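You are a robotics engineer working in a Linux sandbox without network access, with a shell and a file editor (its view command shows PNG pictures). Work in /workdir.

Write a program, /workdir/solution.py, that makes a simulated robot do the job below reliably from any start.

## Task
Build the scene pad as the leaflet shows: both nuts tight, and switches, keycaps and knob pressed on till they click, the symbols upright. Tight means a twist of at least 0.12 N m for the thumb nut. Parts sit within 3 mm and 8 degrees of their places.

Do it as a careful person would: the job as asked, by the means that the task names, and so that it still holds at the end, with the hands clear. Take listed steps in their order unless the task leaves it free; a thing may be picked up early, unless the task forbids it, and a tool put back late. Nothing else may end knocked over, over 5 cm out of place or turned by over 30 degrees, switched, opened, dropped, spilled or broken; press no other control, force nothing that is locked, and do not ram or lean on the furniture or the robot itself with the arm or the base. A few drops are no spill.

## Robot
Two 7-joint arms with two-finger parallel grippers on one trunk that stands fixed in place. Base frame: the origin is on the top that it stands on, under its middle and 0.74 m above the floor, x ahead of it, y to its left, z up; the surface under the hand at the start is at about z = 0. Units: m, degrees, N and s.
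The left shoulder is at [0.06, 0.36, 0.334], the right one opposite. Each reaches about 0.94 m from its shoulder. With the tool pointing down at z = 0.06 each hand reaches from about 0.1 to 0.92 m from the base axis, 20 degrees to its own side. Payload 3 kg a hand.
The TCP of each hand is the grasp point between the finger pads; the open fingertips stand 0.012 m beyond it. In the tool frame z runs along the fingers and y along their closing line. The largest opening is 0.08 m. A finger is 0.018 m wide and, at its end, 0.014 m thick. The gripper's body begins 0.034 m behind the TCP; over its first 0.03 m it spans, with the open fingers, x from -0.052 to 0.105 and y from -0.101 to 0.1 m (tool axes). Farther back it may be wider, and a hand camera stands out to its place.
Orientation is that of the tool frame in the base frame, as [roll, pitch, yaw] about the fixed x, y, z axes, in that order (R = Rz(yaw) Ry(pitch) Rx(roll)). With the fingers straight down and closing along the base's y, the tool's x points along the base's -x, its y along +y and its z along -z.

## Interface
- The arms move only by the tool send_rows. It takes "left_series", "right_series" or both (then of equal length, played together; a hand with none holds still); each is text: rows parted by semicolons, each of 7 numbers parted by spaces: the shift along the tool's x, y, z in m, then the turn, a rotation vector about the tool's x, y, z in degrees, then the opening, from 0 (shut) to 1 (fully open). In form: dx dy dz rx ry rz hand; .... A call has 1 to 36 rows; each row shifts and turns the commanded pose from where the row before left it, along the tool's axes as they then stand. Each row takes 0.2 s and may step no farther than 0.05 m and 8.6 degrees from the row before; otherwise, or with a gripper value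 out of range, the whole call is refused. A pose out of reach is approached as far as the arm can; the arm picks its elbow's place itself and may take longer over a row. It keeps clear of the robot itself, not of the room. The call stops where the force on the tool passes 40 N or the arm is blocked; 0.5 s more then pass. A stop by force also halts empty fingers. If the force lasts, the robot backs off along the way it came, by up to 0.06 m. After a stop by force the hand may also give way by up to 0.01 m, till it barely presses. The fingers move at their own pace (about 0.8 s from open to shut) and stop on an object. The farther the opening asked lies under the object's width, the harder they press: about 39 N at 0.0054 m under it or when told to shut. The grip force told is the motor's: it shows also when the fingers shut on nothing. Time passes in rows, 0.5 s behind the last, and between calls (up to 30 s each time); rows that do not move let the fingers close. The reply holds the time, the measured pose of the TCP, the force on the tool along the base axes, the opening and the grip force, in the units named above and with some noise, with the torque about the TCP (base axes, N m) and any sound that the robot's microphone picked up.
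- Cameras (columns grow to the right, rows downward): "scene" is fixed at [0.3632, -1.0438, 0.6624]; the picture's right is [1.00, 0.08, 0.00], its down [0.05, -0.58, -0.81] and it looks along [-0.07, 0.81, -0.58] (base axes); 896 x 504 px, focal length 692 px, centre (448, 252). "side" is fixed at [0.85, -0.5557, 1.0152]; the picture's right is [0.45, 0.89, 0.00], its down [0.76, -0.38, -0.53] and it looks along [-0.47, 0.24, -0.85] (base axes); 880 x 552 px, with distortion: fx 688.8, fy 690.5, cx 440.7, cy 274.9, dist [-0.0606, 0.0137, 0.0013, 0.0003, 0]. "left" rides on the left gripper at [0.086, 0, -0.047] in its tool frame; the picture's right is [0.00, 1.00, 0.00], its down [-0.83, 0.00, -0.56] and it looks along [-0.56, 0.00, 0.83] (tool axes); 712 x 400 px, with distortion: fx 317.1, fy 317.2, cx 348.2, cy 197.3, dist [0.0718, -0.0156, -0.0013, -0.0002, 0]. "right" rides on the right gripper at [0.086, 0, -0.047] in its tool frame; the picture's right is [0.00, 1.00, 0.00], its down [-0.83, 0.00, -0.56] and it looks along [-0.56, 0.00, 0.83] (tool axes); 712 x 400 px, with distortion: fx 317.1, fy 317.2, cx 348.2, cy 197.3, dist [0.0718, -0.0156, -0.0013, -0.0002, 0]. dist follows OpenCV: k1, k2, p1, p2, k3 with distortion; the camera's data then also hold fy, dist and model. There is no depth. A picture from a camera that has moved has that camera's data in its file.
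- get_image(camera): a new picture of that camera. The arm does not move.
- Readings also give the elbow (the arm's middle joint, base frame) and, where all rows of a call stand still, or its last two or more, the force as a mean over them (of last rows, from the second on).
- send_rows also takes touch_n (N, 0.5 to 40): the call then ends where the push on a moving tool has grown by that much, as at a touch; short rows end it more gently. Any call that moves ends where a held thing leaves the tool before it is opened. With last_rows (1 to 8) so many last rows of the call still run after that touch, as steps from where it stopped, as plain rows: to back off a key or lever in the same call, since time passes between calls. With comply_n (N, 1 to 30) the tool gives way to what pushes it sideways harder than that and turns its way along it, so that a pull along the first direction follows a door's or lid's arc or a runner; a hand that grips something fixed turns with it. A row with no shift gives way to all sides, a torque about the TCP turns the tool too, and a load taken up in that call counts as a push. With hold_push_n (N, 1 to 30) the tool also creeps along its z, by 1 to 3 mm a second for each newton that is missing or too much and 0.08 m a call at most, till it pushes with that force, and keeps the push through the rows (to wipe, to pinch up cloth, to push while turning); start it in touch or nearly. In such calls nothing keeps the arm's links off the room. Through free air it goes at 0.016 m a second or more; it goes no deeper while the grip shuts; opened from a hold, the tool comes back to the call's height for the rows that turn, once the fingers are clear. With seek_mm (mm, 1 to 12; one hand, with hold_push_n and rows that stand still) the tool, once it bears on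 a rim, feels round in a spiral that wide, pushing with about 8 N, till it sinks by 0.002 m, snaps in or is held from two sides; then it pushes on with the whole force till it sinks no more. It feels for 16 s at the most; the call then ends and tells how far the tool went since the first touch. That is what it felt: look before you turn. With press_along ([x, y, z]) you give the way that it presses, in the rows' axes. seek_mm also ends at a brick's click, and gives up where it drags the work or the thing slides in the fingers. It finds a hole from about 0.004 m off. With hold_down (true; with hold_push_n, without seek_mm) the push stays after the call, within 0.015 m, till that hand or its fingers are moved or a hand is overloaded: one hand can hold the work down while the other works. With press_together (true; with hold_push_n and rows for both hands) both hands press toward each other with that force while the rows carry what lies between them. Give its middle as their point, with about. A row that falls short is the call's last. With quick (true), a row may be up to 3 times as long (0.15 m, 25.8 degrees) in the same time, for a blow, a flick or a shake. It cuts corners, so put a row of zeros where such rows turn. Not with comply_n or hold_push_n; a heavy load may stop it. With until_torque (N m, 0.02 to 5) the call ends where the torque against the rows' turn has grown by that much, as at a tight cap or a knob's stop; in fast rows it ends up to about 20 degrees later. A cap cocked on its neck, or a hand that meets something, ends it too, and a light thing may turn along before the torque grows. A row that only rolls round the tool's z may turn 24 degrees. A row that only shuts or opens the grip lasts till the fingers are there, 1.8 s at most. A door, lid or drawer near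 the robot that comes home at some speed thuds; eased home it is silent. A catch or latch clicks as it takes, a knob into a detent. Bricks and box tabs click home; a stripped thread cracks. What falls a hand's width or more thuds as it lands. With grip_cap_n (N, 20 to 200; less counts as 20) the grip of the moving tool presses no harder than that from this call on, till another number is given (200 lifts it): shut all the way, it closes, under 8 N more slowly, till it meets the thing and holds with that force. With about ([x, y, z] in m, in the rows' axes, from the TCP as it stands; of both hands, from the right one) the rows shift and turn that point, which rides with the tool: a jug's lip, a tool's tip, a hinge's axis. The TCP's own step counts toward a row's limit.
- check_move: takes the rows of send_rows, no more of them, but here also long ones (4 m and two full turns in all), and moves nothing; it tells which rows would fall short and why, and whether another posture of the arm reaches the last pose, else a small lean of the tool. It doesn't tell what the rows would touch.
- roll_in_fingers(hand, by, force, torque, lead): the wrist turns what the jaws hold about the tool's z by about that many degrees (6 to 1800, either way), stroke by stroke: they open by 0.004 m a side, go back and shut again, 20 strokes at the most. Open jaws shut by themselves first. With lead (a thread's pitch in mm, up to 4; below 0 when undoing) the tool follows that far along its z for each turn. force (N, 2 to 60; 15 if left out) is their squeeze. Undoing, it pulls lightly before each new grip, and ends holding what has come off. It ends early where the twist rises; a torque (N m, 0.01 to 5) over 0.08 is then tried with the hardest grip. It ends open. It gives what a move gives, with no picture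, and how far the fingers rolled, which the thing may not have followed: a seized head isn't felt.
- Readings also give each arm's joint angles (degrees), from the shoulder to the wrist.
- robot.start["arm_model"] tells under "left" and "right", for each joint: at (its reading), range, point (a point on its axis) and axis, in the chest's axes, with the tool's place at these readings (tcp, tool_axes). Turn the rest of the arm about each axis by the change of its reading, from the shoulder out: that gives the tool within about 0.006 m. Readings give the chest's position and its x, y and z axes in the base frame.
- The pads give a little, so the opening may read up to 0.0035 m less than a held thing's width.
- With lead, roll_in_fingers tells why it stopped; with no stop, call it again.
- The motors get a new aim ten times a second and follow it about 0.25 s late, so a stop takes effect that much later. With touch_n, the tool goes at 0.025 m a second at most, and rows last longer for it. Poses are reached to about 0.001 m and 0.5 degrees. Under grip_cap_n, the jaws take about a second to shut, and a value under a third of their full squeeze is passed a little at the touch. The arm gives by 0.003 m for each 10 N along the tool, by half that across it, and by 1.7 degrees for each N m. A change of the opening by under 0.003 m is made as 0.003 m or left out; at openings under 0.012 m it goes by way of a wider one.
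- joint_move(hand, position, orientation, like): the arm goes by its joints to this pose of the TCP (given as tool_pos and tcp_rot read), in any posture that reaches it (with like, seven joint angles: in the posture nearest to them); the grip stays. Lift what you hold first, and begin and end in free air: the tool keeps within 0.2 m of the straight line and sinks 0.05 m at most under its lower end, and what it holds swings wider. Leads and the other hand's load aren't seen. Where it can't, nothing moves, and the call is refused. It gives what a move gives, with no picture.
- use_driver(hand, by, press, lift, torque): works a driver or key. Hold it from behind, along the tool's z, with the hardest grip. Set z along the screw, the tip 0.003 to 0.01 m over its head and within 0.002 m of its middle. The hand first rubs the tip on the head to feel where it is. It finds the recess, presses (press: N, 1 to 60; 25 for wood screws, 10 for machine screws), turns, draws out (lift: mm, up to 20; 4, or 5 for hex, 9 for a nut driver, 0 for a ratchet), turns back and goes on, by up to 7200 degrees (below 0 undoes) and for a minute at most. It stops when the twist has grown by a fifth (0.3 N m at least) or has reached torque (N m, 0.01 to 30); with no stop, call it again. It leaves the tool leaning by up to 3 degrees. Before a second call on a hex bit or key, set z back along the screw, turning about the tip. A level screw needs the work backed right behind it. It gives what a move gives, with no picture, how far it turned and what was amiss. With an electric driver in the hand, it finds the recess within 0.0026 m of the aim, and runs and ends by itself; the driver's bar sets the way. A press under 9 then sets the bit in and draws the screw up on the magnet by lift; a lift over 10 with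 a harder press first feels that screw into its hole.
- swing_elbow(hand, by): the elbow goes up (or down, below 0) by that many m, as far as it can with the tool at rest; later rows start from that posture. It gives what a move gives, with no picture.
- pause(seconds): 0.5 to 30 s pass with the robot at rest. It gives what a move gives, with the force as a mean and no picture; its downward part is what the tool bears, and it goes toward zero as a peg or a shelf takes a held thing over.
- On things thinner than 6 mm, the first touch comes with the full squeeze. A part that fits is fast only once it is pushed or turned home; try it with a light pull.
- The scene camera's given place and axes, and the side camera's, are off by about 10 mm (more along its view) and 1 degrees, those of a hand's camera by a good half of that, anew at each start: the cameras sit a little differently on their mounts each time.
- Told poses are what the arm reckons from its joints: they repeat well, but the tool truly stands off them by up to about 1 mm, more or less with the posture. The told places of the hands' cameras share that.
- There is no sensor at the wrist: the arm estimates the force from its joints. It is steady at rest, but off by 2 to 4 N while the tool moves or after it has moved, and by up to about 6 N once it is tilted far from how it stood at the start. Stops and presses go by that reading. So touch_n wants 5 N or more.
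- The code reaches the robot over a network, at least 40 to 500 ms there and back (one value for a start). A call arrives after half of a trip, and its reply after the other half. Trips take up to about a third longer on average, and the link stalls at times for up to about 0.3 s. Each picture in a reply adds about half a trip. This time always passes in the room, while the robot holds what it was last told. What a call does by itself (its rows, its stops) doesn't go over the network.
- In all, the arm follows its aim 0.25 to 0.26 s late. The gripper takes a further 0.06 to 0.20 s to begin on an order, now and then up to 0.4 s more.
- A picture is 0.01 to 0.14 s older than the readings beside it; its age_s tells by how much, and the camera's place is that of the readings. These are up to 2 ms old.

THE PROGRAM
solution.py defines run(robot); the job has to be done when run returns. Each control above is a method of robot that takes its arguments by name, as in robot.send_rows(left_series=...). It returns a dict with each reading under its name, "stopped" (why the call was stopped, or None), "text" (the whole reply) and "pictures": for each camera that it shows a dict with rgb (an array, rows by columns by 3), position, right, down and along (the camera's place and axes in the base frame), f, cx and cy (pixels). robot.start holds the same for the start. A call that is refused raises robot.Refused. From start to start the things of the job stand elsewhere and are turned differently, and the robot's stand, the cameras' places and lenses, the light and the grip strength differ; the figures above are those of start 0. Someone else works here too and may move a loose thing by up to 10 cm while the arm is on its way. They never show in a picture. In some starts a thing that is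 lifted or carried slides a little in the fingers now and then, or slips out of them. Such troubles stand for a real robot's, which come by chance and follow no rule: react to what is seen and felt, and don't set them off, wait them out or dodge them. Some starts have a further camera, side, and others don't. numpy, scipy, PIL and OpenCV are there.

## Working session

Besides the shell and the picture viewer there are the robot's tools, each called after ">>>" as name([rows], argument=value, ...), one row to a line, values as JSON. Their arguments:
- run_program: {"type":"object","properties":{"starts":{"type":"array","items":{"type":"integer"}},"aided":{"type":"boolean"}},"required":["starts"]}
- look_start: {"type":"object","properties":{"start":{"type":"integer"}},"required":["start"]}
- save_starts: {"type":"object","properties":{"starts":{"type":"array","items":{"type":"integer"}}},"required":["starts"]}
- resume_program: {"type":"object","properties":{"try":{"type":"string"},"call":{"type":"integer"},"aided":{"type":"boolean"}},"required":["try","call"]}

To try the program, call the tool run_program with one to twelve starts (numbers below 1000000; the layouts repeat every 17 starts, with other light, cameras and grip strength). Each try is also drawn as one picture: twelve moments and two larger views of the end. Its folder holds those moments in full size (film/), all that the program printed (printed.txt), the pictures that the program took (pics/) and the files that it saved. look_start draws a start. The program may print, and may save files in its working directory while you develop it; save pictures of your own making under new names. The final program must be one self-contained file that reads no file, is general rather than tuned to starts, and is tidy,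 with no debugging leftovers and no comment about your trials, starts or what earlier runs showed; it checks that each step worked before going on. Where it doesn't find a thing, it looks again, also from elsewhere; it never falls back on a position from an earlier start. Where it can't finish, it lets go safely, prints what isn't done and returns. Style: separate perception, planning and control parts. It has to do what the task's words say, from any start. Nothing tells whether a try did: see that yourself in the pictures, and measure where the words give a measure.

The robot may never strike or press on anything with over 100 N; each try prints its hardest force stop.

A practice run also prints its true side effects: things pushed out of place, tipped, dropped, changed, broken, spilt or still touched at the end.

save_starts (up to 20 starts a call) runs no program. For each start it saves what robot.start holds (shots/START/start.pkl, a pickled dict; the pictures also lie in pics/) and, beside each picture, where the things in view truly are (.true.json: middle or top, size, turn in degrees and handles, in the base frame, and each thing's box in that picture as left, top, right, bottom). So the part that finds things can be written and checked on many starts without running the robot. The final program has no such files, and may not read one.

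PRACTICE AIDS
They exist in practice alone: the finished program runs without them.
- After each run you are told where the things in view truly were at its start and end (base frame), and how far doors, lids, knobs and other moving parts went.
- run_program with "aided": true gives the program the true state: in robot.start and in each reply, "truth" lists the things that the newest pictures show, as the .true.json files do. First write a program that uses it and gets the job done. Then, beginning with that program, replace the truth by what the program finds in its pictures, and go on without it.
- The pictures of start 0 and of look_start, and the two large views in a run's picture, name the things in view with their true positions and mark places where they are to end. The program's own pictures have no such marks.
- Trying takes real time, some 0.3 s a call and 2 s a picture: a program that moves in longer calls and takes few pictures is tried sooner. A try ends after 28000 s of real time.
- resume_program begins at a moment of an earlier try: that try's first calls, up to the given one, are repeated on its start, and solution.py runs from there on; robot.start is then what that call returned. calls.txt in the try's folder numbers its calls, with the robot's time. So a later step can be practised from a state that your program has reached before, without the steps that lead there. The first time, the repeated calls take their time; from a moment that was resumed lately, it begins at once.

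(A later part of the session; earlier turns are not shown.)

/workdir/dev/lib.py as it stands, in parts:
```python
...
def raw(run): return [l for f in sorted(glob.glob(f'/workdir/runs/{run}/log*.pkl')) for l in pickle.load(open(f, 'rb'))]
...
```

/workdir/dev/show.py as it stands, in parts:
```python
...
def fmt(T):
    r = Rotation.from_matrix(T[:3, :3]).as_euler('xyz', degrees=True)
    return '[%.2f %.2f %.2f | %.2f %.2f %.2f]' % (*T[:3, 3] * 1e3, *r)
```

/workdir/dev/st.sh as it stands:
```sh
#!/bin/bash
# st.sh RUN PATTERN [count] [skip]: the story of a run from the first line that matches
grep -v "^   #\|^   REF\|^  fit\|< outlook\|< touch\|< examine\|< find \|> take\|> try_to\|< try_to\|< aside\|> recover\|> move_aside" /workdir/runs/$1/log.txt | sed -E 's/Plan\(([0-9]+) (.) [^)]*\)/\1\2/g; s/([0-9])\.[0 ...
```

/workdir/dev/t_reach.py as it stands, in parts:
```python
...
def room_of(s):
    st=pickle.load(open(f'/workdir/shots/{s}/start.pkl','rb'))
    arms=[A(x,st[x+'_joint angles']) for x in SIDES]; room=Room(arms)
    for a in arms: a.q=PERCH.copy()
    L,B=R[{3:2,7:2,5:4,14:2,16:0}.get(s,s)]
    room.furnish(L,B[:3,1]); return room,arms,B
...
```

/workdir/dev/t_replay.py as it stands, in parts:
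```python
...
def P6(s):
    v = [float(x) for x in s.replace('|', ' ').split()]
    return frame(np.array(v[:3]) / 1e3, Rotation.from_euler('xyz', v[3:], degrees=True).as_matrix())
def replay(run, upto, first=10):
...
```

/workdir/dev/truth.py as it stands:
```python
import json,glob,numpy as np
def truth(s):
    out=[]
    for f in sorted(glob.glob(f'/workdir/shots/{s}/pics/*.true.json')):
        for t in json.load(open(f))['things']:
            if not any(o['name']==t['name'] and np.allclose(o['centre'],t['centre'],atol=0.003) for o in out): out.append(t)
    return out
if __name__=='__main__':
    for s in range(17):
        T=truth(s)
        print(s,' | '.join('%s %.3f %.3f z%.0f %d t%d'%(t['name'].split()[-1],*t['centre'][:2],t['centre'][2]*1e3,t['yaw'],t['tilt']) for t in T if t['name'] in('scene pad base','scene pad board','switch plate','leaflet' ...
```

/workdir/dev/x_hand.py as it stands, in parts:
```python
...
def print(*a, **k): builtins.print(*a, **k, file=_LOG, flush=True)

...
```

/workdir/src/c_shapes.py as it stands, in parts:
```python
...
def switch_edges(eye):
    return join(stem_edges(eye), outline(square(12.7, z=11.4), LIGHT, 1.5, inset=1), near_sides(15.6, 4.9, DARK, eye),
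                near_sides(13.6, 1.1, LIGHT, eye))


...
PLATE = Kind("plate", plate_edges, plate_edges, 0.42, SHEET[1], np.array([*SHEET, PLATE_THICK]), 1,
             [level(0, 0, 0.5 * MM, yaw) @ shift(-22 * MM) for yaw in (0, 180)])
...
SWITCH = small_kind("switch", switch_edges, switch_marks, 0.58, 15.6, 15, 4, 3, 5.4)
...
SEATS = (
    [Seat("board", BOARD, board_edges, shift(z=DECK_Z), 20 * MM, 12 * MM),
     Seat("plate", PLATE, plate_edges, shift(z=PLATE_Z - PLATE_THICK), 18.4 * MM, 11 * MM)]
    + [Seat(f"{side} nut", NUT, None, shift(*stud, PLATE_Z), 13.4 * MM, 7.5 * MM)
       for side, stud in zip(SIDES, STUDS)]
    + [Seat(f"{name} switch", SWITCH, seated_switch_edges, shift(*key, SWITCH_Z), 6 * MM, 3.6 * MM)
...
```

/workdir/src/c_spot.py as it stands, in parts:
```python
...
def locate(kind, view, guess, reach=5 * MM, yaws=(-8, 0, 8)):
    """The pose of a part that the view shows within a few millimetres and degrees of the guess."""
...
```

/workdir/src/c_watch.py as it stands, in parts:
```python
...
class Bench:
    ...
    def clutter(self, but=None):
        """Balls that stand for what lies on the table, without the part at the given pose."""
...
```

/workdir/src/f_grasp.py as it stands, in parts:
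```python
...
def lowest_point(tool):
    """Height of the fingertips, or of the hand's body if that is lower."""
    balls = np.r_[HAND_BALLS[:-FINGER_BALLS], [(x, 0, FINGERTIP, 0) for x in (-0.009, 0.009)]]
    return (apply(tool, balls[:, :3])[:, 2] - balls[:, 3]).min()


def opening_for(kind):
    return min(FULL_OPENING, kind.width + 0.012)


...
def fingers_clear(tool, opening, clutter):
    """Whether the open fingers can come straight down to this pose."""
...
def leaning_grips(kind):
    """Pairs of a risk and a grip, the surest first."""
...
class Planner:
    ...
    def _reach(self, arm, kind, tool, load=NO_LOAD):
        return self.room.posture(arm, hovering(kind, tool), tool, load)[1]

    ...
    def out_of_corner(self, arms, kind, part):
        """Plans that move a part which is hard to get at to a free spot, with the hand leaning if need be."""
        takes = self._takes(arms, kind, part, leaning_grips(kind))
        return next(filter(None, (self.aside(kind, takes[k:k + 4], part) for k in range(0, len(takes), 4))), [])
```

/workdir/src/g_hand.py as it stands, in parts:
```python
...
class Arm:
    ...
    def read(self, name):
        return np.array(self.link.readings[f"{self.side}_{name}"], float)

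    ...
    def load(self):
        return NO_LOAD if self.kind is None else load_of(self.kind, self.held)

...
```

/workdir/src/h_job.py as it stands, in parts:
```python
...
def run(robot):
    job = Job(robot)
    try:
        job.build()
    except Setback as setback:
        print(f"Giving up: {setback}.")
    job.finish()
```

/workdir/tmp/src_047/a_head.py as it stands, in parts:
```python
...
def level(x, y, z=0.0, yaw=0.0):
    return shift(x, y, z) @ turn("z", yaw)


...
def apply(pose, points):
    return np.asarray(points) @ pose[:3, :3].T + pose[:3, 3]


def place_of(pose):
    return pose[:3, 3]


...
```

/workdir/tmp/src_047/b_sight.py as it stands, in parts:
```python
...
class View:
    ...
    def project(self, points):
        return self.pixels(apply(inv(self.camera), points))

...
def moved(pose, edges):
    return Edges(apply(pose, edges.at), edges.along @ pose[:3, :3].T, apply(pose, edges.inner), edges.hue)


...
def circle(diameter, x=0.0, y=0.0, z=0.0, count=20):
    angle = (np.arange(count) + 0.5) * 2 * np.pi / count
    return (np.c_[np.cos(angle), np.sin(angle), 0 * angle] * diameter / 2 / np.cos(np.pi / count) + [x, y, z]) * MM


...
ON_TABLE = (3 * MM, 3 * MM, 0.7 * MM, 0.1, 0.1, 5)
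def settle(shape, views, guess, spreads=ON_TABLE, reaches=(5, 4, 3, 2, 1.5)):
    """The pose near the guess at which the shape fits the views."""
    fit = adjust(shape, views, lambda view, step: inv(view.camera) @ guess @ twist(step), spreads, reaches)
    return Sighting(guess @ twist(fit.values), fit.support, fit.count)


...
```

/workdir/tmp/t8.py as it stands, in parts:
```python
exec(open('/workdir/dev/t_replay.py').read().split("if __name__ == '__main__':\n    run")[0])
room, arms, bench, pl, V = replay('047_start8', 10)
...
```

```bash
cd /workdir; head -12 runs/048_start44/log.txt | cut -c1-330; cat runs/048_start44/printed.txt; ls runs/048_start44 runs/048_start44/film shots | head -60; cat src/d_kin.py; nproc
```

```text
> get_bearings () 
   #1 1.2 l 3 rows  [674.4, 48.2, 319.3] [-180.0, -0.2, -180.0] q [23, 26, 5, 84, -2, 70, 28]  F [-0.6, -0.2, -0.2] Mz -0.11 gap 80.1 stopped in row 3 (left hand): the force on the tool passed its limit at 40 N (the readings are from after the stop); the commanded pose is now the measured one
! SETBACK in get_bearings the left hand was stopped on its way
layout about 12
Giving up: the left hand was stopped on its way.
Not done: board, plate, left nut, right nut, record switch, play switch, pause switch, stop switch, plus switch, minus switch, record cap, play cap, pause cap, stop cap, plus cap, minus cap, knob.
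runs/048_start44:
calls.txt
film
film.png
fits.pkl
log.txt
pics
printed.txt
solution.py

runs/048_start44/film:
00_0s.png
01_0s.png
02_0s.png
03_0s.png
04_0s.png
05_0s.png
06_1s.png
07_1s.png
08_1s.png
09_1s.png
10_1s.png
11_1s.png

shots:
0
1
10
11
12
13
14
15
16
17
18
19
2
20
21
22
23
24
25
26
27
28
29
3
30
31
32
33
34
35
36
4
5
6
7


# ======================================================================================================
# Planning: the arms' kinematics and the room around them
# ======================================================================================================

def beads(start, end, radius, count):
    return [(*point, radius) for point in np.linspace(start, end, count)]


SHOULDER = np.array([0.06, -0.36, 0.334])                   # of the right arm; the left is its mirror image
UPPER_ARM, FOREARM = np.array([0.0825, 0, 0.316]), np.array([-0.0825, 0, 0.384])
WRIST_OFFSET, WRIST_TO_TCP = 0.088, 0.207
MIRROR = np.diag([1.0, -1, 1, 1])

# Balls (x, y, z, radius) that fill each link, in the frame of the joint that moves it.
LINK_BALLS = [np.array(balls) for balls in (
    beads((0, 0, -0.19), (0, 0, -0.13), 0.056, 3) + beads((0, -0.02, -0.09), (0, -0.07, 0), 0.057, 3),
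    beads((0, 0, 0), (0, 0.07, 0), 0.057, 3) + beads((0, 0.03, 0.07), (0, 0, 0.18), 0.057, 3),
    beads((0, 0, 0.22), (0.0825, 0.055, 0.316), 0.056, 4),
    beads((0, 0, 0), (0, -0.055, 0), 0.055, 2) + beads((-0.04, -0.03, 0.05), (-0.0825, 0, 0.11), 0.056, 2),
    beads((0, 0, -0.24), (0, 0.015, -0.19), 0.055, 2) + beads((0, 0.055, -0.15), (0, 0.09, -0.06), 0.032, 4)
    + [(0, 0.08, 0, 0.05), (0, 0.045, 0, 0.05)],
    [(0, 0, 0, 0.048), (-0.044, 0, -0.005, 0.045)] + beads((-0.088, 0, -0.035), (-0.088, 0, 0.03), 0.046, 3),
)]
HAND_BALLS = np.array(
    beads((0, -0.08, -0.055), (0, 0.08, -0.055), 0.025, 7) + beads((0, -0.075, -0.08), (0, 0.075, -0.08), 0.028, 6)
    + beads((0, -0.075, -0.125), (0, 0.075, -0.125), 0.022, 2) + beads((0, 0, -0.115), (0, 0, -0.15), 0.045, 2)
    + beads((-0.046, -0.012, -0.051), (-0.046, 0.012, -0.051), 0.008, 2) + [(-0.034, 0, -0.066, 0.019)]
    + beads((0.094, -0.009, -0.062), (0.094, 0.009, -0.062), 0.012, 2) + [(0.06, 0, -0.08, 0.012), (0.09, 0, -0.072, 0.015)]
    + beads((0, -0.025, -0.022), (0, 0.025, -0.022), 0.014, 3) + beads((0, -0.018, 0), (0, 0.018, 0), 0.012, 3))
FINGER_BALLS = 6                                            # the last of the hand's
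FOOT_BALLS = np.array(
    beads((0, 0, 0.005), (0, 0, 0.089), 0.0688, 4) + [(0, 0, 0.134, 0.0665)] + beads((-0.054, 0, 0.081), (-0.069, 0, 0.049), 0.064, 2)
    + beads((-0.003, -0.0685, 0), (-0.135, -0.046, 0), 0.0143, 8) + beads((-0.003, 0.0685, 0), (-0.135, 0.046, 0), 0.0143, 8)
) + [*SHOULDER[:2], 0, 0]
MAST_BALLS = np.array(
    beads((0, 0, 0.005), (0, 0, 0.04), 0.052, 2) + beads((0.04, 0, 0.085), (-0.11, 0, 0.085), 0.032, 6)
    + beads((-0.005, 0, 0.11), (-0.17, 0, 0.85), 0.027, 22) + [(-0.17, 0, 0.85, 0.15)])
NO_LOAD = np.zeros((0, 4))
PERCH = np.array([47.0, -20, 0, 70, 0, 152, 0])             # high over the shoulder; the camera overlooks the table
FIRST_BALL = np.cumsum([0] + [len(balls) for balls in LINK_BALLS + [HAND_BALLS]])


class Chain:
    """Forward and closed-form inverse kinematics of one arm, for many postures at once."""

    def __init__(self, side, ranges):
        self.mirror = MIRROR if side == "left" else np.eye(4)
        self.low, self.high = np.array(ranges, float).T
        self.foot = FOOT_BALLS * np.diag(self.mirror)

    def _links(self, q):
        steps = (frame(SHOULDER) @ turn("z", q[..., 0]), turn("y", q[..., 1]), turn("z", q[..., 2]),
                 frame(UPPER_ARM) @ turn("y", q[..., 3]), frame(FOREARM) @ turn("z", q[..., 4]),
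                 turn("y", q[..., 5]), shift(-WRIST_OFFSET, 0, WRIST_TO_TCP) @ turn("z", q[..., 6]))
        return list(itertools.accumulate(steps, np.matmul))

    def tool(self, q):
        return self.mirror @ self._links(np.asarray(q, float))[-1] @ self.mirror

    def balls(self, q, load=NO_LOAD):
        """The balls of the links, the hand and its load, in that order: postures x balls x 4."""
        links = self._links(np.atleast_2d(q))
        sets = LINK_BALLS + [np.r_[HAND_BALLS, load * np.diag(self.mirror)]]
        middles = np.concatenate([balls[:, :3] @ link[:, :3, :3].transpose(0, 2, 1) + link[:, None, :3, 3]
                                  for link, balls in zip(links, sets)], 1)
        radii = np.broadcast_to(np.concatenate(sets)[:, 3:], middles.shape[:2] + (1,))
        return np.concatenate([middles, radii], 2) * np.diag(self.mirror)

    def slack(self, q):
        """Degrees to the nearest end of any joint's range."""
        return np.minimum(q - self.low, self.high - q).min(-1)

    def postures(self, pose, step=4.0):
        """All postures that reach the pose, sampled along the last joint."""
        q7 = np.tile(np.arange(self.low[6], self.high[6], step), 4)
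        wrist_way, shoulder_way = np.repeat([[1, 1, -1, -1], [1, -1, 1, -1]], len(q7) // 4, axis=1)
        wrist = self.mirror @ pose @ self.mirror @ turn("z", -q7) @ shift(WRIST_OFFSET, 0, -WRIST_TO_TCP)
        back = np.einsum("nji,nj->ni", wrist[:, :3, :3], SHOULDER - wrist[:, :3, 3])
        upper, fore = norm(UPPER_ARM), norm(FOREARM)
        with np.errstate(invalid="ignore"):
            bend = np.arccos(((back ** 2).sum(1) - upper ** 2 - fore ** 2) / (2 * upper * fore))
            q4 = np.degrees(bend + np.arccos(UPPER_ARM @ FOREARM / (upper * fore)))
            wanted = -FOREARM - turn("y", -q4)[:, :3, :3] @ UPPER_ARM
            swing = np.arccos(wanted[:, 2] / np.hypot(back[:, 0], back[:, 2]))
        q6 = np.degrees(wrist_way * swing - np.arctan2(back[:, 0], back[:, 2]))
        seen = np.einsum("nij,nj->ni", turn("y", q6)[:, :3, :3], back)
        q5 = np.degrees(np.arctan2(0, wanted[:, 0]) - np.arctan2(seen[:, 1], seen[:, 0]))
        r = wrist @ turn("y", -q6) @ turn("z", -q5) @ turn("y", -q4)
        q1 = np.degrees(np.arctan2(shoulder_way * r[:, 1, 2], shoulder_way * r[:, 0, 2]))
        q2 = np.degrees(shoulder_way * np.arccos(np.clip(r[:, 2, 2], -1, 1)))
        q3 = np.degrees(np.arctan2(shoulder_way * r[:, 2, 1], -shoulder_way * r[:, 2, 0]))
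        q = np.c_[wrap(q1), q2, wrap(q3), q4, wrap(q5), wrap(q6 - 90) + 90, q7]
        return q[self.slack(q) > 0]

    def follow(self, q, pose):
        """The posture that small joint steps reach from q when the tool is led to the pose."""
        q = np.array(q, float)
        for _ in range(25):
            tools = self.tool(q + np.r_[np.zeros((1, 7)), 0.01 * np.eye(7)])
            misses = inv(tools) @ pose
            misses = np.c_[misses[:, :3, 3] / 0.004, Rotation.from_matrix(misses[:, :3, :3]).as_rotvec(degrees=True)]
            if norm(misses[0]) < 0.02:
                return q
            slope = (misses[0] - misses[1:]).T / 0.01
            for _ in range(2):
                step = slope.T @ np.linalg.solve(slope @ slope.T + 1e-3 * np.eye(6), misses[0])
                slope = slope * np.where(step > 0, q < self.high - 3, q > self.low + 3)
            q = np.clip(q + step * min(1.0, 8 / (np.abs(step).max() + 1e-9)), self.low + 2, self.high - 2)
        return None
2
```

View /workdir/runs/048_start44/film.png

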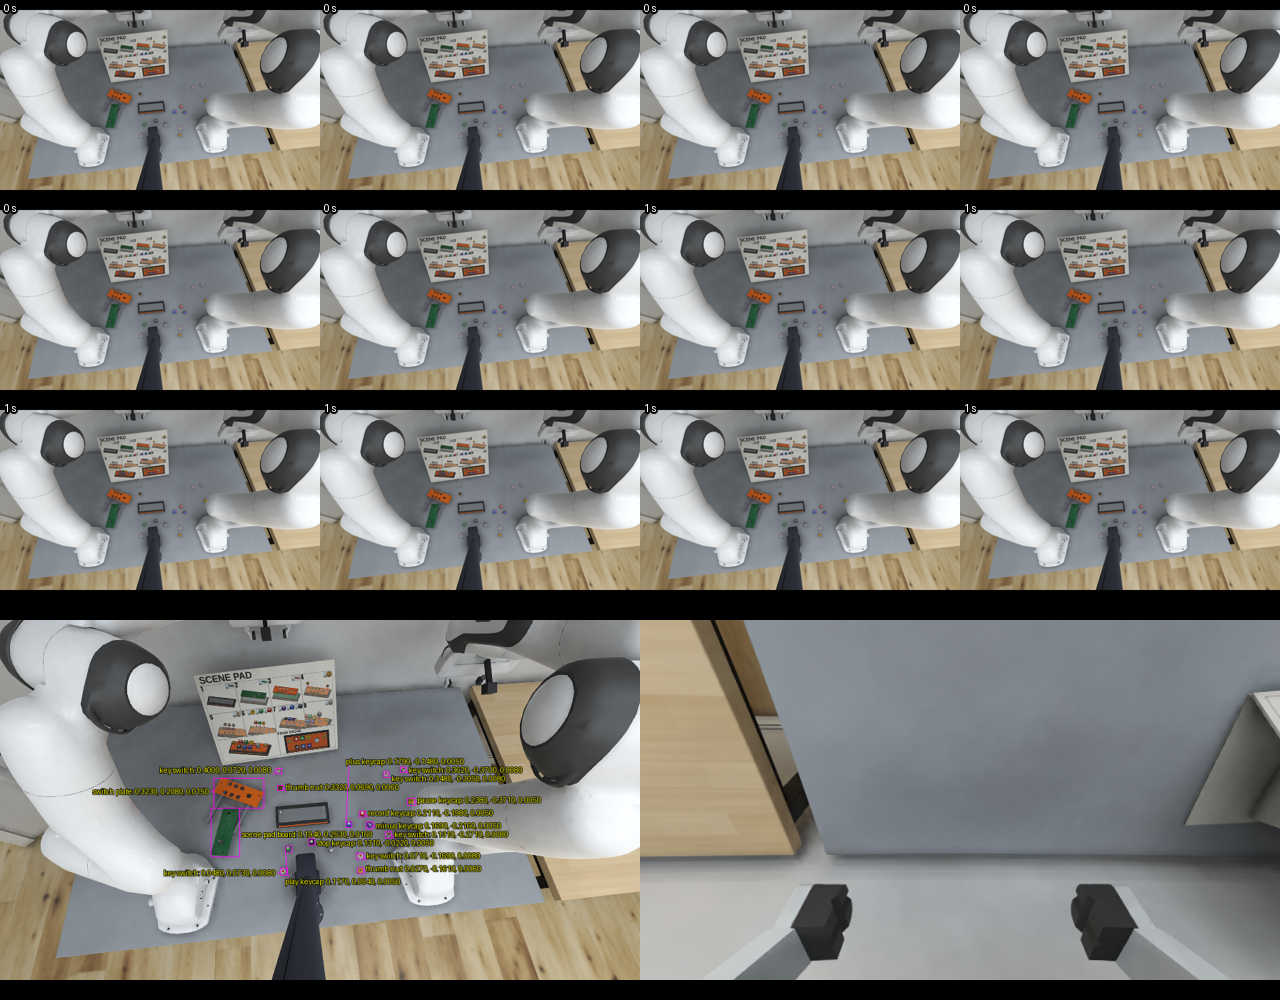

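>>> save_starts(starts=[44,37,38,39,40,41,42,43,45,46,47,48,49,50,51,52,53,54,55,56])

```text
shots/44: start.pkl, pics/000_scene.true.json, pics/000_right.true.json, pics/000_left.true.json
shots/37: start.pkl, pics/000_scene.true.json, pics/000_right.true.json, pics/000_left.true.json
shots/38: start.pkl, pics/000_scene.true.json, pics/000_right.true.json, pics/000_left.true.json, pics/000_side.true.json
shots/39: start.pkl, pics/000_scene.true.json, pics/000_right.true.json, pics/000_left.true.json, pics/000_side.true.json
shots/40: start.pkl, pics/000_scene.true.json, pics/000_right.true.json, pics/000_left.true.json, pics/000_side.true.json
shots/41: start.pkl, pics/000_scene.true.json, pics/000_right.true.json, pics/000_left.true.json, pics/000_side.true.json
shots/42: start.pkl, pics/000_scene.true.json, pics/000_right.true.json, pics/000_left.true.json, pics/000_side.true.json
shots/43: start.pkl, pics/000_scene.true.json, pics/000_right.true.json, pics/000_left.true.json, pics/000_side.true.json
shots/45: start.pkl, pics/000_scene.true.json, pics/000_right.true.json, pics/000_left.true.json, pics/000_side.true.json
shots/46: start.pkl, pics/000_scene.true.json, pics/000_right.true.json, pics/000_left.true.json
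shots/47: start.pkl, pics/000_scene.true.json, pics/000_right.true.json, pics/000_left.true.json, pics/000_side.true.json
shots/48: start.pkl, pics/000_scene.true.json, pics/000_right.true.json, pics/000_left.true.json, pics/000_side.true.json
shots/49: start.pkl, pics/000_scene.true.json, pics/000_right.true.json, pics/000_left.true.json, pics/000_side.true.json
shots/50: start.pkl, pics/000_scene.true.json, pics/000_right.true.json, pics/000_left.true.json, pics/000_side.true.json
shots/51: start.pkl, pics/000_scene.true.json, pics/000_right.true.json, pics/000_left.true.json, pics/000_side.true.json
shots/52: start.pkl, pics/000_scene.true.json, pics/000_right.true.json, pics/000_left.true.json, pics/000_side.true.json
shots/53: start.pkl, pics/000_scene.true.json, pics/000_right.true.json, pics/000_left.true.json, pics/000_side.true.json
shots/54: start.pkl, pics/000_scene.true.json, pics/000_right.true.json, pics/000_left.true.json, pics/000_side.true.json
shots/55: start.pkl, pics/000_scene.true.json, pics/000_right.true.json, pics/000_left.true.json, pics/000_side.true.json
shots/56: start.pkl, pics/000_scene.true.json, pics/000_right.true.json, pics/000_left.true.json, pics/000_side.true.json
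```

```bash
cd /workdir; python - <<'E'
import pickle,glob,numpy as np
for s in sorted(int(f.split('/')[1]) for f in glob.glob('shots/*/start.pkl')):
    d=pickle.load(open(f'shots/{s}/start.pkl','rb'))
    if s>=20: print(s,d['left_tool_pos'],np.round(d['left_tcp_rot']).astype(int).tolist(),d['right_tool_pos'],np.round(d['right_tcp_rot']).astype(int).tolist())
E
python - <<'E'
import cv2,numpy as np
ims=[cv2.resize(cv2.imread(f'/workdir/shots/44/pics/000_{c}.png'),(712,400)) for c in('scene','left')]
cv2.imwrite('/workdir/tmp/v.png',np.hstack(ims))
E
```

```text
20 [0.6324, -0.0487, 0.2909] [-180, 0, -180] [0.3725, -0.5591, 0.3268] [180, 0, 180]
21 [0.5448, -0.0295, 0.2904] [180, 0, -180] [0.4681, -0.5031, 0.3469] [180, 0, -180]
22 [0.5596, -0.0548, 0.3382] [180, 0, 180] [0.4357, -0.5118, 0.3284] [-180, 0, -180]
23 [0.5531, -0.0865, 0.3016] [-180, 0, -180] [0.0692, -0.7799, 0.3263] [180, 0, -180]
24 [0.4854, -0.0163, 0.2395] [-180, 0, 180] [0.3049, -0.438, 0.3208] [-180, 0, 180]
25 [0.4544, 0.4947, 0.3446] [180, 0, -180] [0.4849, -0.0159, 0.2553] [-180, 0, 180]
26 [0.6395, 0.0195, 0.26] [-180, 0, -180] [0.4366, -0.4063, 0.3239] [-180, 0, -180]
27 [0.5615, -0.0458, 0.3472] [-180, 0, 180] [0.3681, -0.3686, 0.3197] [-180, 0, 180]
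28 [0.5978, -0.0427, 0.3279] [180, 0, -180] [0.392, -0.5454, 0.2654] [180, 0, -180]
29 [0.5245, -0.0359, 0.3228] [180, 0, -180] [0.3274, -0.468, 0.3142] [180, 0, 180]
30 [0.6398, -0.0318, 0.3067] [-180, 0, -180] [0.3117, -0.4804, 0.3347] [-180, 0, -180]
31 [0.6696, -0.0238, 0.2412] [-180, 0, -180] [0.4662, -0.5112, 0.3473] [180, 0, -180]
32 [0.3824, 0.4932, 0.2458] [-180, 0, 180] [0.5152, 0.0613, 0.2469] [-180, 0, -180]
33 [0.6088, -0.0322, 0.2628] [-180, 0, 180] [0.3654, -0.4209, 0.3177] [-180, 0, -180]
34 [0.5614, -0.0952, 0.2534] [180, 0, 180] [0.4608, -0.4965, 0.3141] [180, 0, 180]
35 [0.364, 0.4592, 0.3168] [180, 0, -180] [0.5398, 0.0715, 0.2901] [180, 0, -180]
36 [0.5254, -0.0472, 0.3227] [180, 0, -180] [0.3922, -0.5393, 0.2899] [-180, 0, -180]
37 [0.5582, -0.0425, 0.3205] [-180, 0, -180] [0.3731, -0.3861, 0.3382] [180, 0, -180]
38 [0.5533, -0.0862, 0.2697] [-180, 0, -180] [0.1927, -0.7583, 0.2495] [-180, 0, 180]
39 [0.6137, -0.088, 0.3173] [-180, 0, -180] [0.4103, -0.5167, 0.3409] [-180, 0, -180]
40 [0.5417, -0.0369, 0.2706] [180, 0, 180] [0.4496, -0.4838, 0.3468] [-180, 0, 180]
41 [0.5779, -0.0024, 0.2712] [-180, 0, -180] [0.3763, -0.4697, 0.3333] [180, 0, -180]
42 [0.4774, 0.473, 0.2882] [180, 0, -180] [0.5607, 0.0018, 0.2948] [-180, 0, -180]
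43 [0.4842, -0.02, 0.3261] [180, 0, 180] [0.3639, -0.366, 0.3146] [-180, 0, -180]
44 [0.6748, 0.048, 0.2752] [-180, 0, 180] [0.4674, -0.4828, 0.2965] [-180, 0, -180]
45 [0.5789, -0.0577, 0.294] [-180, 0, -180] [0.3561, -0.4325, 0.3139] [-180, 0, -180]
46 [0.5807, -0.0756, 0.3447] [-180, 0, -180] [0.3709, -0.4062, 0.2717] [-180, 0, -180]
47 [0.5169, -0.0675, 0.3401] [-180, 0, -180] [0.3249, -0.5021, 0.2761] [180, 0, -180]
48 [0.5549, -0.0738, 0.2722] [180, 0, -180] [0.435, -0.5317, 0.3064] [180, 0, -180]
49 [0.4116, 0.531, 0.2893] [180, 0, 180] [0.5531, 0.0859, 0.3128] [180, 0, -180]
50 [0.5366, -0.0404, 0.3468] [180, 0, 180] [0.3895, -0.5, 0.2498] [-180, 0, -180]
51 [0.5509, -0.0733, 0.2991] [180, 0, -180] [0.4542, -0.4948, 0.285] [-180, 0, 180]
52 [0.373, 0.5483, 0.3441] [-180, 0, 180] [0.5545, 0.078, 0.3299] [180, 0, 180]
53 [0.5933, -0.0394, 0.3184] [180, 0, 180] [0.3808, -0.4156, 0.2507] [180, 0, 180]
54 [0.5545, -0.0765, 0.2676] [180, 0, 180] [0.3851, -0.4752, 0.2373] [-180, 0, -180]
55 [0.4829, -0.0475, 0.2385] [180, 0, 180] [0.3839, -0.5436, 0.3434] [-180, 0, -180]
56 [0.637, -0.064, 0.275] [180, 0, 180] [0.4722, -0.4991, 0.2637] [-180, 0, -180]
```

View /workdir/tmp/v.png

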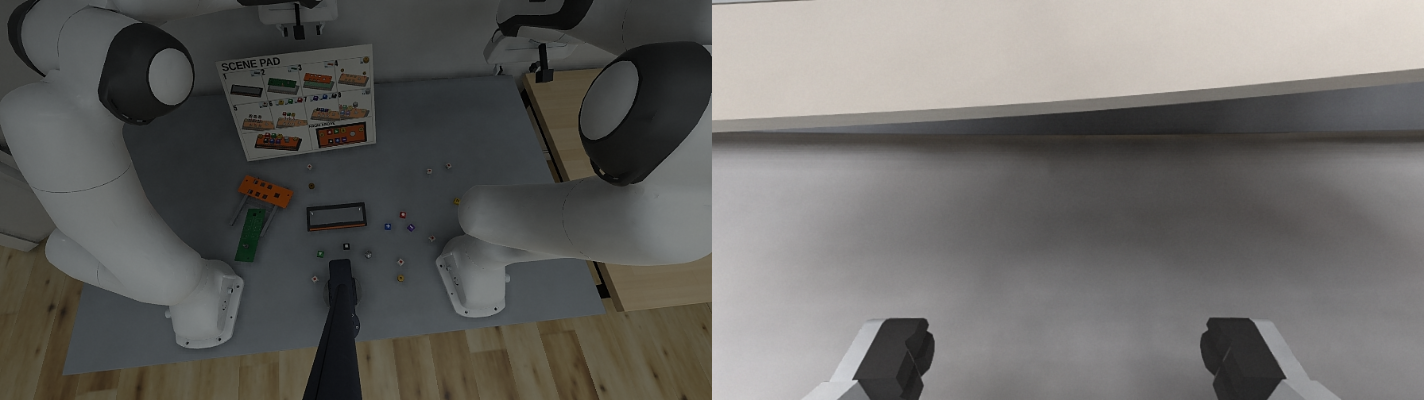

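```bash
cd /workdir; grep -n "SABOTAGE\|Setback" runs/048_start49/printed.txt | uniq -c | head; grep -n "SABOT" runs/048_start49/log.txt; dev/st.sh 048_start49 "> mount (knob" 50 | cut -c1-100; grep -B3 "slipped" runs/048_start49/log.txt | tail -4 | cut -c1-150; cat dev/q8.py | head -40
```

```text
      1 2:SABOTAGE plate 68 t 249
      1 3:Setback: the plate slipped out of the fingers.
      1 7:SABOTAGE knob table t 1795
      1 8:Setback: the knob slipped out of the fingers.
      1 9:Setback: a part lies out of reach.
      1 10:Setback: a part lies out of reach.
      1 11:Setback: a part lies out of reach.
      1 12:Setback: a part lies out of reach.
      1 13:Setback: the knob isn't where it was.
      1 14:Setback: the knob isn't where it was.
279:SABOTAGE plate 68
1894:SABOTAGE knob table
   #1026 1794.2 r 6 rows  [369.1, 127.7, 84.1] [-179.8, -39.7, -45.5] q [74, 36, -8, 108, -37, 60, -42]  F [0.1, 2.2, -0.5] Mz -0.10 gap 19.1 
   #1027 1795.4 r 1 rows {'grip_cap_n': 40} [369.1, 128.0, 83.7] [-179.8, -39.7, -45.5] q [74, 36, -8, 108, -37, 60, -42]  F [0.3, 1.8, -1.2] Mz -0.05
SABOTAGE knob table
! SETBACK in mount the knob slipped out of the fingers
KEYS7 = {(0.63, -0.01, 0.29, 0.33, -0.4, 0.31): 0, (0.42, 0.44, 0.35, 0.48, 0.03, 0.3): 1, (0.59, -0.09, 0.34, 0.34, -0.39, 0.34): 2, (0.6, -0.06, 0.3, 0.37, -0.56, 0.3): 3, (0.55, -0.08, 0.29, 0.36, -0.55, 0.32): 4, (0.53, -0.01, 0.28, 0.4, -0.46, 0.31): 5, (0.6, -0.09, 0.32, 0.07, -0.78, 0.27): 6, (0.56, -0.05, 0.29, 0.37, -0.56, 0.3): 7, (0.43, 0.46, 0.33, 0.58, -0.03, 0.28): 8, (0.48, 0.02, 0.28, 0.42, -0.43, 0.32): 9, (0.48, -0.03, 0.33, 0.48, -0.47, 0.28): 10, (0.55, -0.1, 0.26, 0.38, -0.46, 0.25): 11, (0.64, -0.01, 0.31, 0.35, -0.5, 0.27): 12, (0.57, -0.09, 0.32, 0.07, -0.78, 0.25): 13, (0.49, -0.01, 0.3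, 0.38, -0.55, 0.31): 14, (0.39, 0.52, 0.3, 0.52, 0.08, 0.31): 15, (0.56, -0.04, 0.32, 0.42, -0.52, 0.25): 16}

TIME_LIMIT[0] = 2900
for _n in 'try_to_take move_aside make_room drag_off'.split(): _wrap(Job, _n)
_wrap(Planner, 'drag', False)
_insert5 = Job.insert
TODO = {}
def _sabotage(self, seat, goal):
    if not TODO.get(seat.label): return _insert5(self, seat, goal)
    mode = TODO[seat.label].pop(0); arm = self.arm
    if seat.label == 'knob' and self.link.readings['time_s'] > 2450: return _insert5(self, seat, goal)
    tool = self.bench.pad @ goal @ inv(arm.held)
    if mode == 'table':
        plans = self.planner.aside(seat.kind, [Plan(0, arm, inv(arm.held), None)]); tool = plans[0].goal @ inv(arm.held)
        self.go_over(arm, seat.kind, tool); arm.move(arm.aim @ turn('y', 40), 0.02)
    elif mode == 'hover': self.go_over(arm, seat.kind, tool)
    else:
        tool = frame(self.bench.pad[:3, 1] * mode * MM) @ tool
        self.go_over(arm, seat.kind, tool); arm.move(raised(tool, 0.012), 0.02)
    kind = arm.kind; self.release(kind, 0.004)
    print('SABOTAGE', seat.label, mode, 't', round(self.link.readings['time_s'])); note('SABOTAGE', seat.label, mode)
    raise Dropped(kind, place_of(arm.pose))
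Job.insert = _sabotage
_build8 = Job.build
def _build(self):
    r = self.link.readings; key = np.array([*r['left_tool_pos'], *r['right_tool_pos']])
    s = KEYS7[min(KEYS7, key=lambda k: norm(key - k))]; print('layout about', s)
    TODO['knob'] = ['hover' if s % 4 == 0 else 'table']
    if s % 2: TODO['plate'] = [[-70, 58, -55, 68][s // 2 % 4]]
    _build8(self)
Job.build = _build
_mount8 = Job.mount
def _mount(self, seat):
    _mount8(self, seat)
    if seat.label in ('plate', 'minus switch', 'minus cap', 'knob'): print('ok', seat.label, round(self.link.readings['time_s']))
Job.mount = _mountbash: dev/st.sh: Permission denied
```

```bash
cd /workdir; bash dev/st.sh 048_start49 "SABOTAGE knob" 45; python - <<'E'
exec(open('/workdir/dev/lib.py').read())
R=raw('048_start49')
for n,l in enumerate(R):
    if l['n']>1020:
        for t in l['truth'] or []:
            if 'knob' in t['name']: print(n,t['centre'],t['tilt'],end='; ')
E
```

```text
SABOTAGE knob table
! SETBACK in mount the knob slipped out of the fingers
> mount (knob) 
> clear_pad (knob) 
> find_stray () 
  STRAY 186 193 None
< clear_pad False
> find (knob) 
> examine (knob, [417 294 0 | 0]) 
  d knob 194 [418 303 0 | 0] 0.29/135
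  d knob/fallen0 194 [415 293 0 | 35] 0.00/0
  d knob/fallen1 194 [418 303 0 | 0] 0.00/135
  d knob 195 [427 285 0 | 0] 0.48/106
  d knob/fallen0 195 [414 322 0 | 103] 0.05/0
  d knob/fallen1 195 [427 285 0 | 0] 0.00/106
< next_to_search [0.414 0.197 0.   ]
> examine (knob, [430 112 0 | 0]) 
  d knob 197 [437 105 0 | 0] 0.34/136
> examine (knob, [408 310 0 | 0]) 
  d knob 198 [422 298 0 | 0] 0.16/135
< next_to_search [0.469 0.084 0.   ]
< next_to_search [0.527 0.196 0.   ]
< next_to_search [0.186 0.086 0.   ]
< next_to_search [0.301 0.311 0.   ]
> examine (knob, [400 346 0 | 0]) 
  d knob 203 [417 374 0 | 0] 0.27/136
  d knob/fallen0 203 [434 369 0 | 18] 0.00/0
  d knob/fallen1 203 [417 374 0 | 0] 0.00/136
  d knob 204 [413 382 0 | 0] 0.37/123
  d knob/fallen0 204 [426 378 0 | 13] 0.08/0
  d knob/fallen1 204 [413 382 0 | 0] 0.00/123
< next_to_search [ 0.383 -0.114  0.   ]
< next_to_search [0.584 0.309 0.   ]
< next_to_search [0.132 0.313 0.   ]
< next_to_search [0.073 0  0.   ]
< next_to_search [0.075 0.257 0.   ]
< next_to_search [ 0.044 -0.054  0.   ]
< next_to_search [0.697 0.308 0.   ]
< next_to_search [0.104 0.398 0.   ]
< next_to_search [0.388 0.509 0.   ]
> examine (knob, [474 469 0 | 0]) 
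  d knob 213 [479 473 0 | 0] 0.20/136
  d knob/fallen0 213 [479 445 0 | 103] 0.00/0
  d knob/fallen1 213 [479 473 0 | 0] 0.00/136
  d knob 214 [495 456 0 | 0] 0.31/126
```

```bash
cd /workdir; cat dev/t_replay.py dev/t_reach.py dev/ed.py | head -90; bash dev/st.sh 048_start48 "> drag_off" 26
```

```text
exec(open('/workdir/dev/t_reach.py').read().split("if __name__=='__main__':\n  for")[0])
import re
def P6(s):
    v = [float(x) for x in s.replace('|', ' ').split()]
    return frame(np.array(v[:3]) / 1e3, Rotation.from_euler('xyz', v[3:], degrees=True).as_matrix())
def replay(run, upto, first=10):
    log = open(f'/workdir/runs/{run}/log.txt').read()
    L = P6(re.findall(r'LEAFLET \[(.*?)\]', log)[-1]); B = P6(re.findall(r'camera \(\[.*?\], \[(.*?)\]', log)[-1])
    room, arms, _ = room_of(int(run.split('start')[1]) % 17); room.furnish(L, B[:3, 1])
    bench = Bench(L, B); V = load(run, set(range(upto + 1)))
    fixes = {v.side: v.fix for v in V if v}
    for n, v in enumerate(V):
        if not v: continue
        v.fix = fixes[v.side]; v.number = n
        arm = arms[SIDES.index(v.side)]; arm.q = v.arms[SIDES.index(v.side)].q
        v.hide_balls(room.in_the_way(arm, arm.q), 2 * MM); v.hide(leaflet_corners(L), 5)
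        if n < 2: bench.note_sheets(v)
        elif v.info['gap'] > 0.025: bench.note(v)
    return room, arms, bench, Planner(room, bench, np.random.default_rng(0)), V
if __name__ == '__main__':
    run, upto, pose = sys.argv[1], int(sys.argv[2]), P6(sys.argv[3])
    room, arms, bench, pl, V = replay(run, upto)
    for b in bench.blobs:
        if norm(b.place - place_of(pose)) < 0.16: print(np.round(b.place * 1e3), b.name, b.alone, '%.2f' % b.distance, 'off %.0f' % (1e3 * norm(b.place - place_of(pose))))
    k = NUT._replace(marks=None)
    for dz in (0, -0.4):
        print([(p.cost, p.arm.side) for p in pl._takes(arms, k, raised(pose, dz * MM), ROLLING_GRIPS)])
    for _, g in ROLLING_GRIPS:
        tool = pose @ g; c = bench.clutter(but=pose)
        hand = np.c_[apply(tool, HAND_BALLS[:-FINGER_BALLS, :3]), HAND_BALLS[:-FINGER_BALLS, 3]][None]
        print(room.hand_room(tool), fingers_clear(tool, opening_for(k), c), ball_gaps(hand, c), [pl._reach(a, k, tool) for a in arms])
exec(open('/workdir/dev/lib.py').read())
exec(open('/workdir/dev/truth.py').read().split('if __name__')[0])
R=pickle.load(open('/workdir/dev/rooms.pkl','rb'))
class A:
    def __init__(s,side,q): s.side=side; s.chain=Chain(side,RANGES); s.q=np.array(q,float); s.barred=np.zeros((0,7))
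def room_of(s):
    st=pickle.load(open(f'/workdir/shots/{s}/start.pkl','rb'))
    arms=[A(x,st[x+'_joint angles']) for x in SIDES]; room=Room(arms)
    for a in arms: a.q=PERCH.copy()
    L,B=R[{3:2,7:2,5:4,14:2,16:0}.get(s,s)]
    room.furnish(L,B[:3,1]); return room,arms,B
if __name__=='__main__':
  for s in range(17):
    room,arms,B=room_of(s); out=[]
    for t in truth(s):
        if t['size'][0]>0.03: continue
        P=level(*t['centre'][:2],0,t['yaw'])
        if min(norm(P[:2,3]-c) for c in ((0.06,.36),(0.06,-.36)))>0.26 and norm(P[:2,3])>0.2: continue
        def n(tilt,yaws,side=0):
            c=0
            for y in yaws:
                G=P@level(0,0,0.004,y)@DOWN@turn('y',tilt)@turn('x',side)@shift(z=-FINGERTIP)
                c+=any(np.isfinite(room.posture(a,[raised(G,0.06),G])[1]) for a in arms)
            return c
        k=n(0,range(0,360,90))
        if k<2: out.append('%s(%d,%d) up %d/4'%(t['name'].split()[0],*P[:2,3]*1e3,k)+(' any %d/12'%n(0,range(15,360,30))+' tilts %s'%[n(tl,range(15,360,30)) for tl in (-40,-25,-12,12,25,40)] if k==0 else ''))
    print(s,'; '.join(out),flush=True)
def sub(p,*pairs):
    p='/workdir/src/'+p; s=open(p).read()
    for a,b in zip(pairs[::2],pairs[1::2]):
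        assert s.count(a)==1,(p,a,s.count(a)); s=s.replace(a,b)
    open(p,'w').write(s)
def between(p,a,b,new):
    p='/workdir/src/'+p; s=open(p).read(); assert s.count(a)==1,(p,a,s.count(a)); i=s.index(a); j=s.index(b,i+1) if b else len(s)
    open(p,'w').write(s[:i]+new+s[j:])
> drag_off (plate, [348 -149 7 | 3 4 -88]) 
< drag (left, [362 -149 25 | 180 0 91], [397 -149 25 | 180 0 91])
> find (plate) 
> examine (plate, [383 -148 7 | 3 4 -88]) 
  d plate 29 [381 -149 9 | -0 6 -87] 0.93/162
< to_seat ()
< out_of_corner ()
> make_room ([381 -149 9 | -0 6 -87]) 
> examine (record, [365 -127 0 | 0]) 
  d record 30 [358 -124 -0 | 3] 0.25/72
> examine (record, [352 -73 0 | 0]) 
  d record 31 [352 -64 -0 | 36] 0.23/72
> examine (pause, [341 -244 0 | 0]) 
  d pause 32 [346 -245 -1 | 123] 0.94/84
< out_of_corner (12l, 15l, 18l ..16)
> set_down ([387 70 0 | -89]) 
> find (plate) 
> examine (plate, [384 -151 8 | 90]) 
  d plate 37 [382 -150 7 | -0 6 -87] 0.96/166
< to_seat ()
< out_of_corner ()
> make_room ([382 -150 7 | -0 6 -87]) 
> examine (record, [365 -127 0 | 0]) 
  d record 38 [365 -129 0 | 89] 0.00/72
> examine (record, [352 -73 0 | 0]) 
  d record 39 [352 -64 -0 | 54] 0.24/74
```

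```bash
cd /workdir; cat > tmp/t10.py <<'E'
exec(open('/workdir/dev/t_replay.py').read().split("if __name__ == '__main__':\n    run")[0].replace("room_of(int(run.split('start')[1]) % 17)","room_of(48 % 17)"))
room, arms, bench, pl, V = replay('048_start48', 37)
part=P6('382 -150 7 | -0 6 -87'); bench.sheets={'plate':part}; bench.rest=level(0,2,0.01); bench.mounted=SEATS[:1]
print(fmt(bench.leaflet), fmt(bench.pad))
for b in bench.blobs:
    if norm(b.place - place_of(part)) < 0.16: print(np.round(apply(inv(part),b.place) * 1e3), b.name, b.alone)
c=bench.clutter(but=part); room.clutter=c
for risk,g in leaning_grips(PLATE):
    tool=part@g
    print(risk, 'low %.1f'%(lowest_point(tool)*1e3), fingers_clear(tool,opening_for(PLATE),c), np.round([pl._reach(a,PLATE,tool) for a in arms]), end=' | ')
print(); print(pl.out_of_corner(arms,PLATE,part)[:1])
E
python tmp/t10.py
```

```text
[469.00 -163.50 0.00 | 0.00 0.00 -93.00] [275.49 -150.39 -0.22 | -0.28 0.13 -90.04]
[ 93. -45.   3.] pause True
[-14. -19.  -8.] record True
[-77. -26. -15.] record True
[-151.   18.  -23.] nut True
0.0 low 8.9 False [22. 31.] | 0.0 low 4.3 True [inf inf] | 4.0 low 10.7 False [19. 46.] | 4.0 low 4.3 True [inf inf] | 4.0 low 8.9 False [30. 54.] | 4.0 low 6.1 True [inf inf] | 9.0 low 10.7 False [20. 41.] | 9.0 low 4.3 True [inf inf] | 8.0 low 9.0 False [inf inf] | 8.0 low 6.0 True [inf inf] | 16.0 low 10.6 False [31. 27.] | 16.0 low -3.3 True [inf inf] | 14.0 low 9.1 False [inf inf] | 14.0 low 5.9 True [inf inf] | 20.0 low 6.0 False [inf inf] | 20.0 low 5.8 True [inf inf] | 30.0 low -0.4 False [inf inf] | 30.0 low 5.7 False [inf inf] | 45.0 low -4.2 False [inf inf] | 45.0 low 5.7 False [inf inf] | 
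[]
```

```bash
cd /workdir; for s in 40 43 46 52 53; do echo "== $s"; grep -v "^   #\|outlook\|< aside" runs/048_start$s/log.txt | grep -B9 "SETBACK.*switch isn't where" | grep "discover\|fit locate switch_marks\|SETBACK\|> take" | sed -E 's/moved.*//; s/Plan\(([0-9]+) (.) /\1\2/; s/([0-9])\.[0-9]{2}( |\])/\1\2/g' | cut -c1-130; done
```

```text
== 40
> take (switch, [95 -466 0 | 0 0 39], 139r[-0 -4 17 | 180 -55 79])) 
  fit locate switch_marks [90] [94 -468 0 | 0 0 39] 0.93/40 
  fit locate switch_marks [91] [89 -466 0 | 0 0 31] 0.00/25 
! SETBACK in take the switch isn't where it was
== 43
> take (switch, [323 -7 0 | 0 0 21], 16l[-0 -0 15 | -180 0 -90])) 
  fit locate switch_marks [106] [323 -7 0 | 0 0 19] 0.88/25 
  fit locate switch_marks [107] [323 -6 0 | -0 0 18] 0.52/25 
! SETBACK in take the switch isn't where it was
== 46
> take (switch, [37 -197 0 | 0 0 -10], 57l[-0 -1 15 | 180 22 90])) 
  fit locate switch_marks [97] [37 -198 -0 | -0 0 -10] 1.00/25 
  fit locate switch_marks [98] [32 -193 -0 | -0 -0 -10] 0.12/40 
! SETBACK in take the switch isn't where it was
== 52
> take (switch, [268 -13 -0 | 0 -0 -7], 12r[-0 0 15 | 180 0 180])) 
  fit locate switch_marks [88] [268 -13 -0 | -0 0 -8] 0.76/25 
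  fit locate switch_marks [89] [263 -14 0 | 0 0 -8] 0.00/26 
! SETBACK in take the switch isn't where it was
== 53
> take (switch, [138 -198 0 | 0 -0 13], 8l[0 0 15 | 180 0 90])) 
  fit locate switch_marks [129] [138 -198 0 | -0 0 13] 0.88/26 
  fit locate switch_marks [130] [138 -197 0 | -0 0 13] 0.52/25 
! SETBACK in take the switch isn't where it was
> take (switch, [138 -198 0 | 0 0 12], 24l[0 0 15 | 180 0 90])) 
  fit locate switch_marks [133] [138 -198 0 | 0 -0 13] 0.76/25 
  fit locate switch_marks [134] [138 -198 0 | 0 -0 16] 0.50/26 
! SETBACK in take the switch isn't where it was
> take (switch, [138 -198 0 | 0 0 12], 7l[0 0 15 | 180 0 90])) 
  fit locate switch_marks [145] [138 -198 0 | 0 0 14] 0.76/25 
  fit locate switch_marks [146] [139 -198 0 | -0 0 12] 0.48/25 
! SETBACK in take the switch isn't where it was
> take (switch, [264 -369 0 | 0 0 70], 55l[-0 -0 15 | -180 0 -90])) 
  fit locate switch_marks [157] [264 -369 0 | -0 0 69] 1.00/26 
  fit locate switch_marks [158] [266 -365 0 | 0 0 78] 0.00/40 
! SETBACK in take the switch isn't where it was
```

```bash
cd /workdir; cat > tmp/t11.py <<'E'
exec(open('/workdir/dev/lib.py').read())
ims=[]
for s,n in ((40,91),(43,107),(46,98),(52,89),(53,130),(53,158)):
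    run='048_start%d'%s; V=load(run,{n}); v=V[n]
    F=[f for f in pickle.load(open(f'/workdir/runs/{run}/fits.pkl','rb')) if f['views']==[n-1] and f['shape']=='switch_marks'][-1]
    p=F['pose']; c=v.project(apply(p,(0,0,0.008))).astype(int)
    im=v.rgb.astype(np.uint8)[...,::-1].copy(); k=4
    x0,y0=np.clip(c-55,0,[712-110,400-110]); im=cv2.resize(im[y0:y0+110,x0:x0+110],None,fx=k,fy=k,interpolation=cv2.INTER_CUBIC)
    e=moved(p,switch_edges(place_of(inv(p)@v.camera)))
    for q in v.project(e.at): cv2.circle(im,tuple(((q-(x0,y0)+0.5)*k).astype(int)),1,(0,255,0),-1)
    a=settle(switch_edges,[v],p,ON_TABLE,(3,2,1.5)); b=settle(switch_marks,[v],p,ON_TABLE,(3,2,1.5)); l=locate(SWITCH,v,p)
    print(s,n,'edges %.2f/%d'%a[1:],fmt(inv(p)@a.pose),'marks %.2f'%b.support,fmt(inv(p)@b.pose),'locate %.2f'%l.support)
    ims.append(im)
cv2.imwrite('/workdir/tmp/v.png',np.vstack([np.hstack(ims[:3]),np.hstack(ims[3:])]))
E
python tmp/t11.py
```

```text
40 91 edges 0.00/55 [0.00 0.00 0.00 | 0.00 0.00 0.00] marks 0.00 [0.00 0.00 0.00 | 0.00 0.00 0.00] locate 0.00
43 107 edges 0.44/55 [-0.11 0.47 0.21 | 0.01 0.00 1.54] marks 0.44 [-0.15 0.15 0.16 | -0.00 -0.00 1.47] locate 0.50
46 98 edges 0.02/55 [-0.00 1.04 -0.10 | -0.00 0.00 0.15] marks 0.00 [0.00 0.00 0.00 | -0.00 0.00 0.00] locate 0.08
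52 89 edges 0.00/54 [0.00 0.00 0.00 | -0.00 0.00 0.00] marks 0.04 [-1.28 0.01 -0.08 | 0.00 -0.00 -0.25] locate 0.00
53 130 edges 0.44/55 [-0.10 0.73 0.49 | -0.01 -0.00 -2.33] marks 0.44 [-0.15 0.43 -0.07 | -0.00 -0.00 -0.35] locate 0.42
53 158 edges 0.00/55 [-0.00 0.00 -0.00 | 0.00 0.00 0.00] marks 0.00 [-0.00 0.00 -0.00 | 0.00 0.00 0.00] locate 0.00
```

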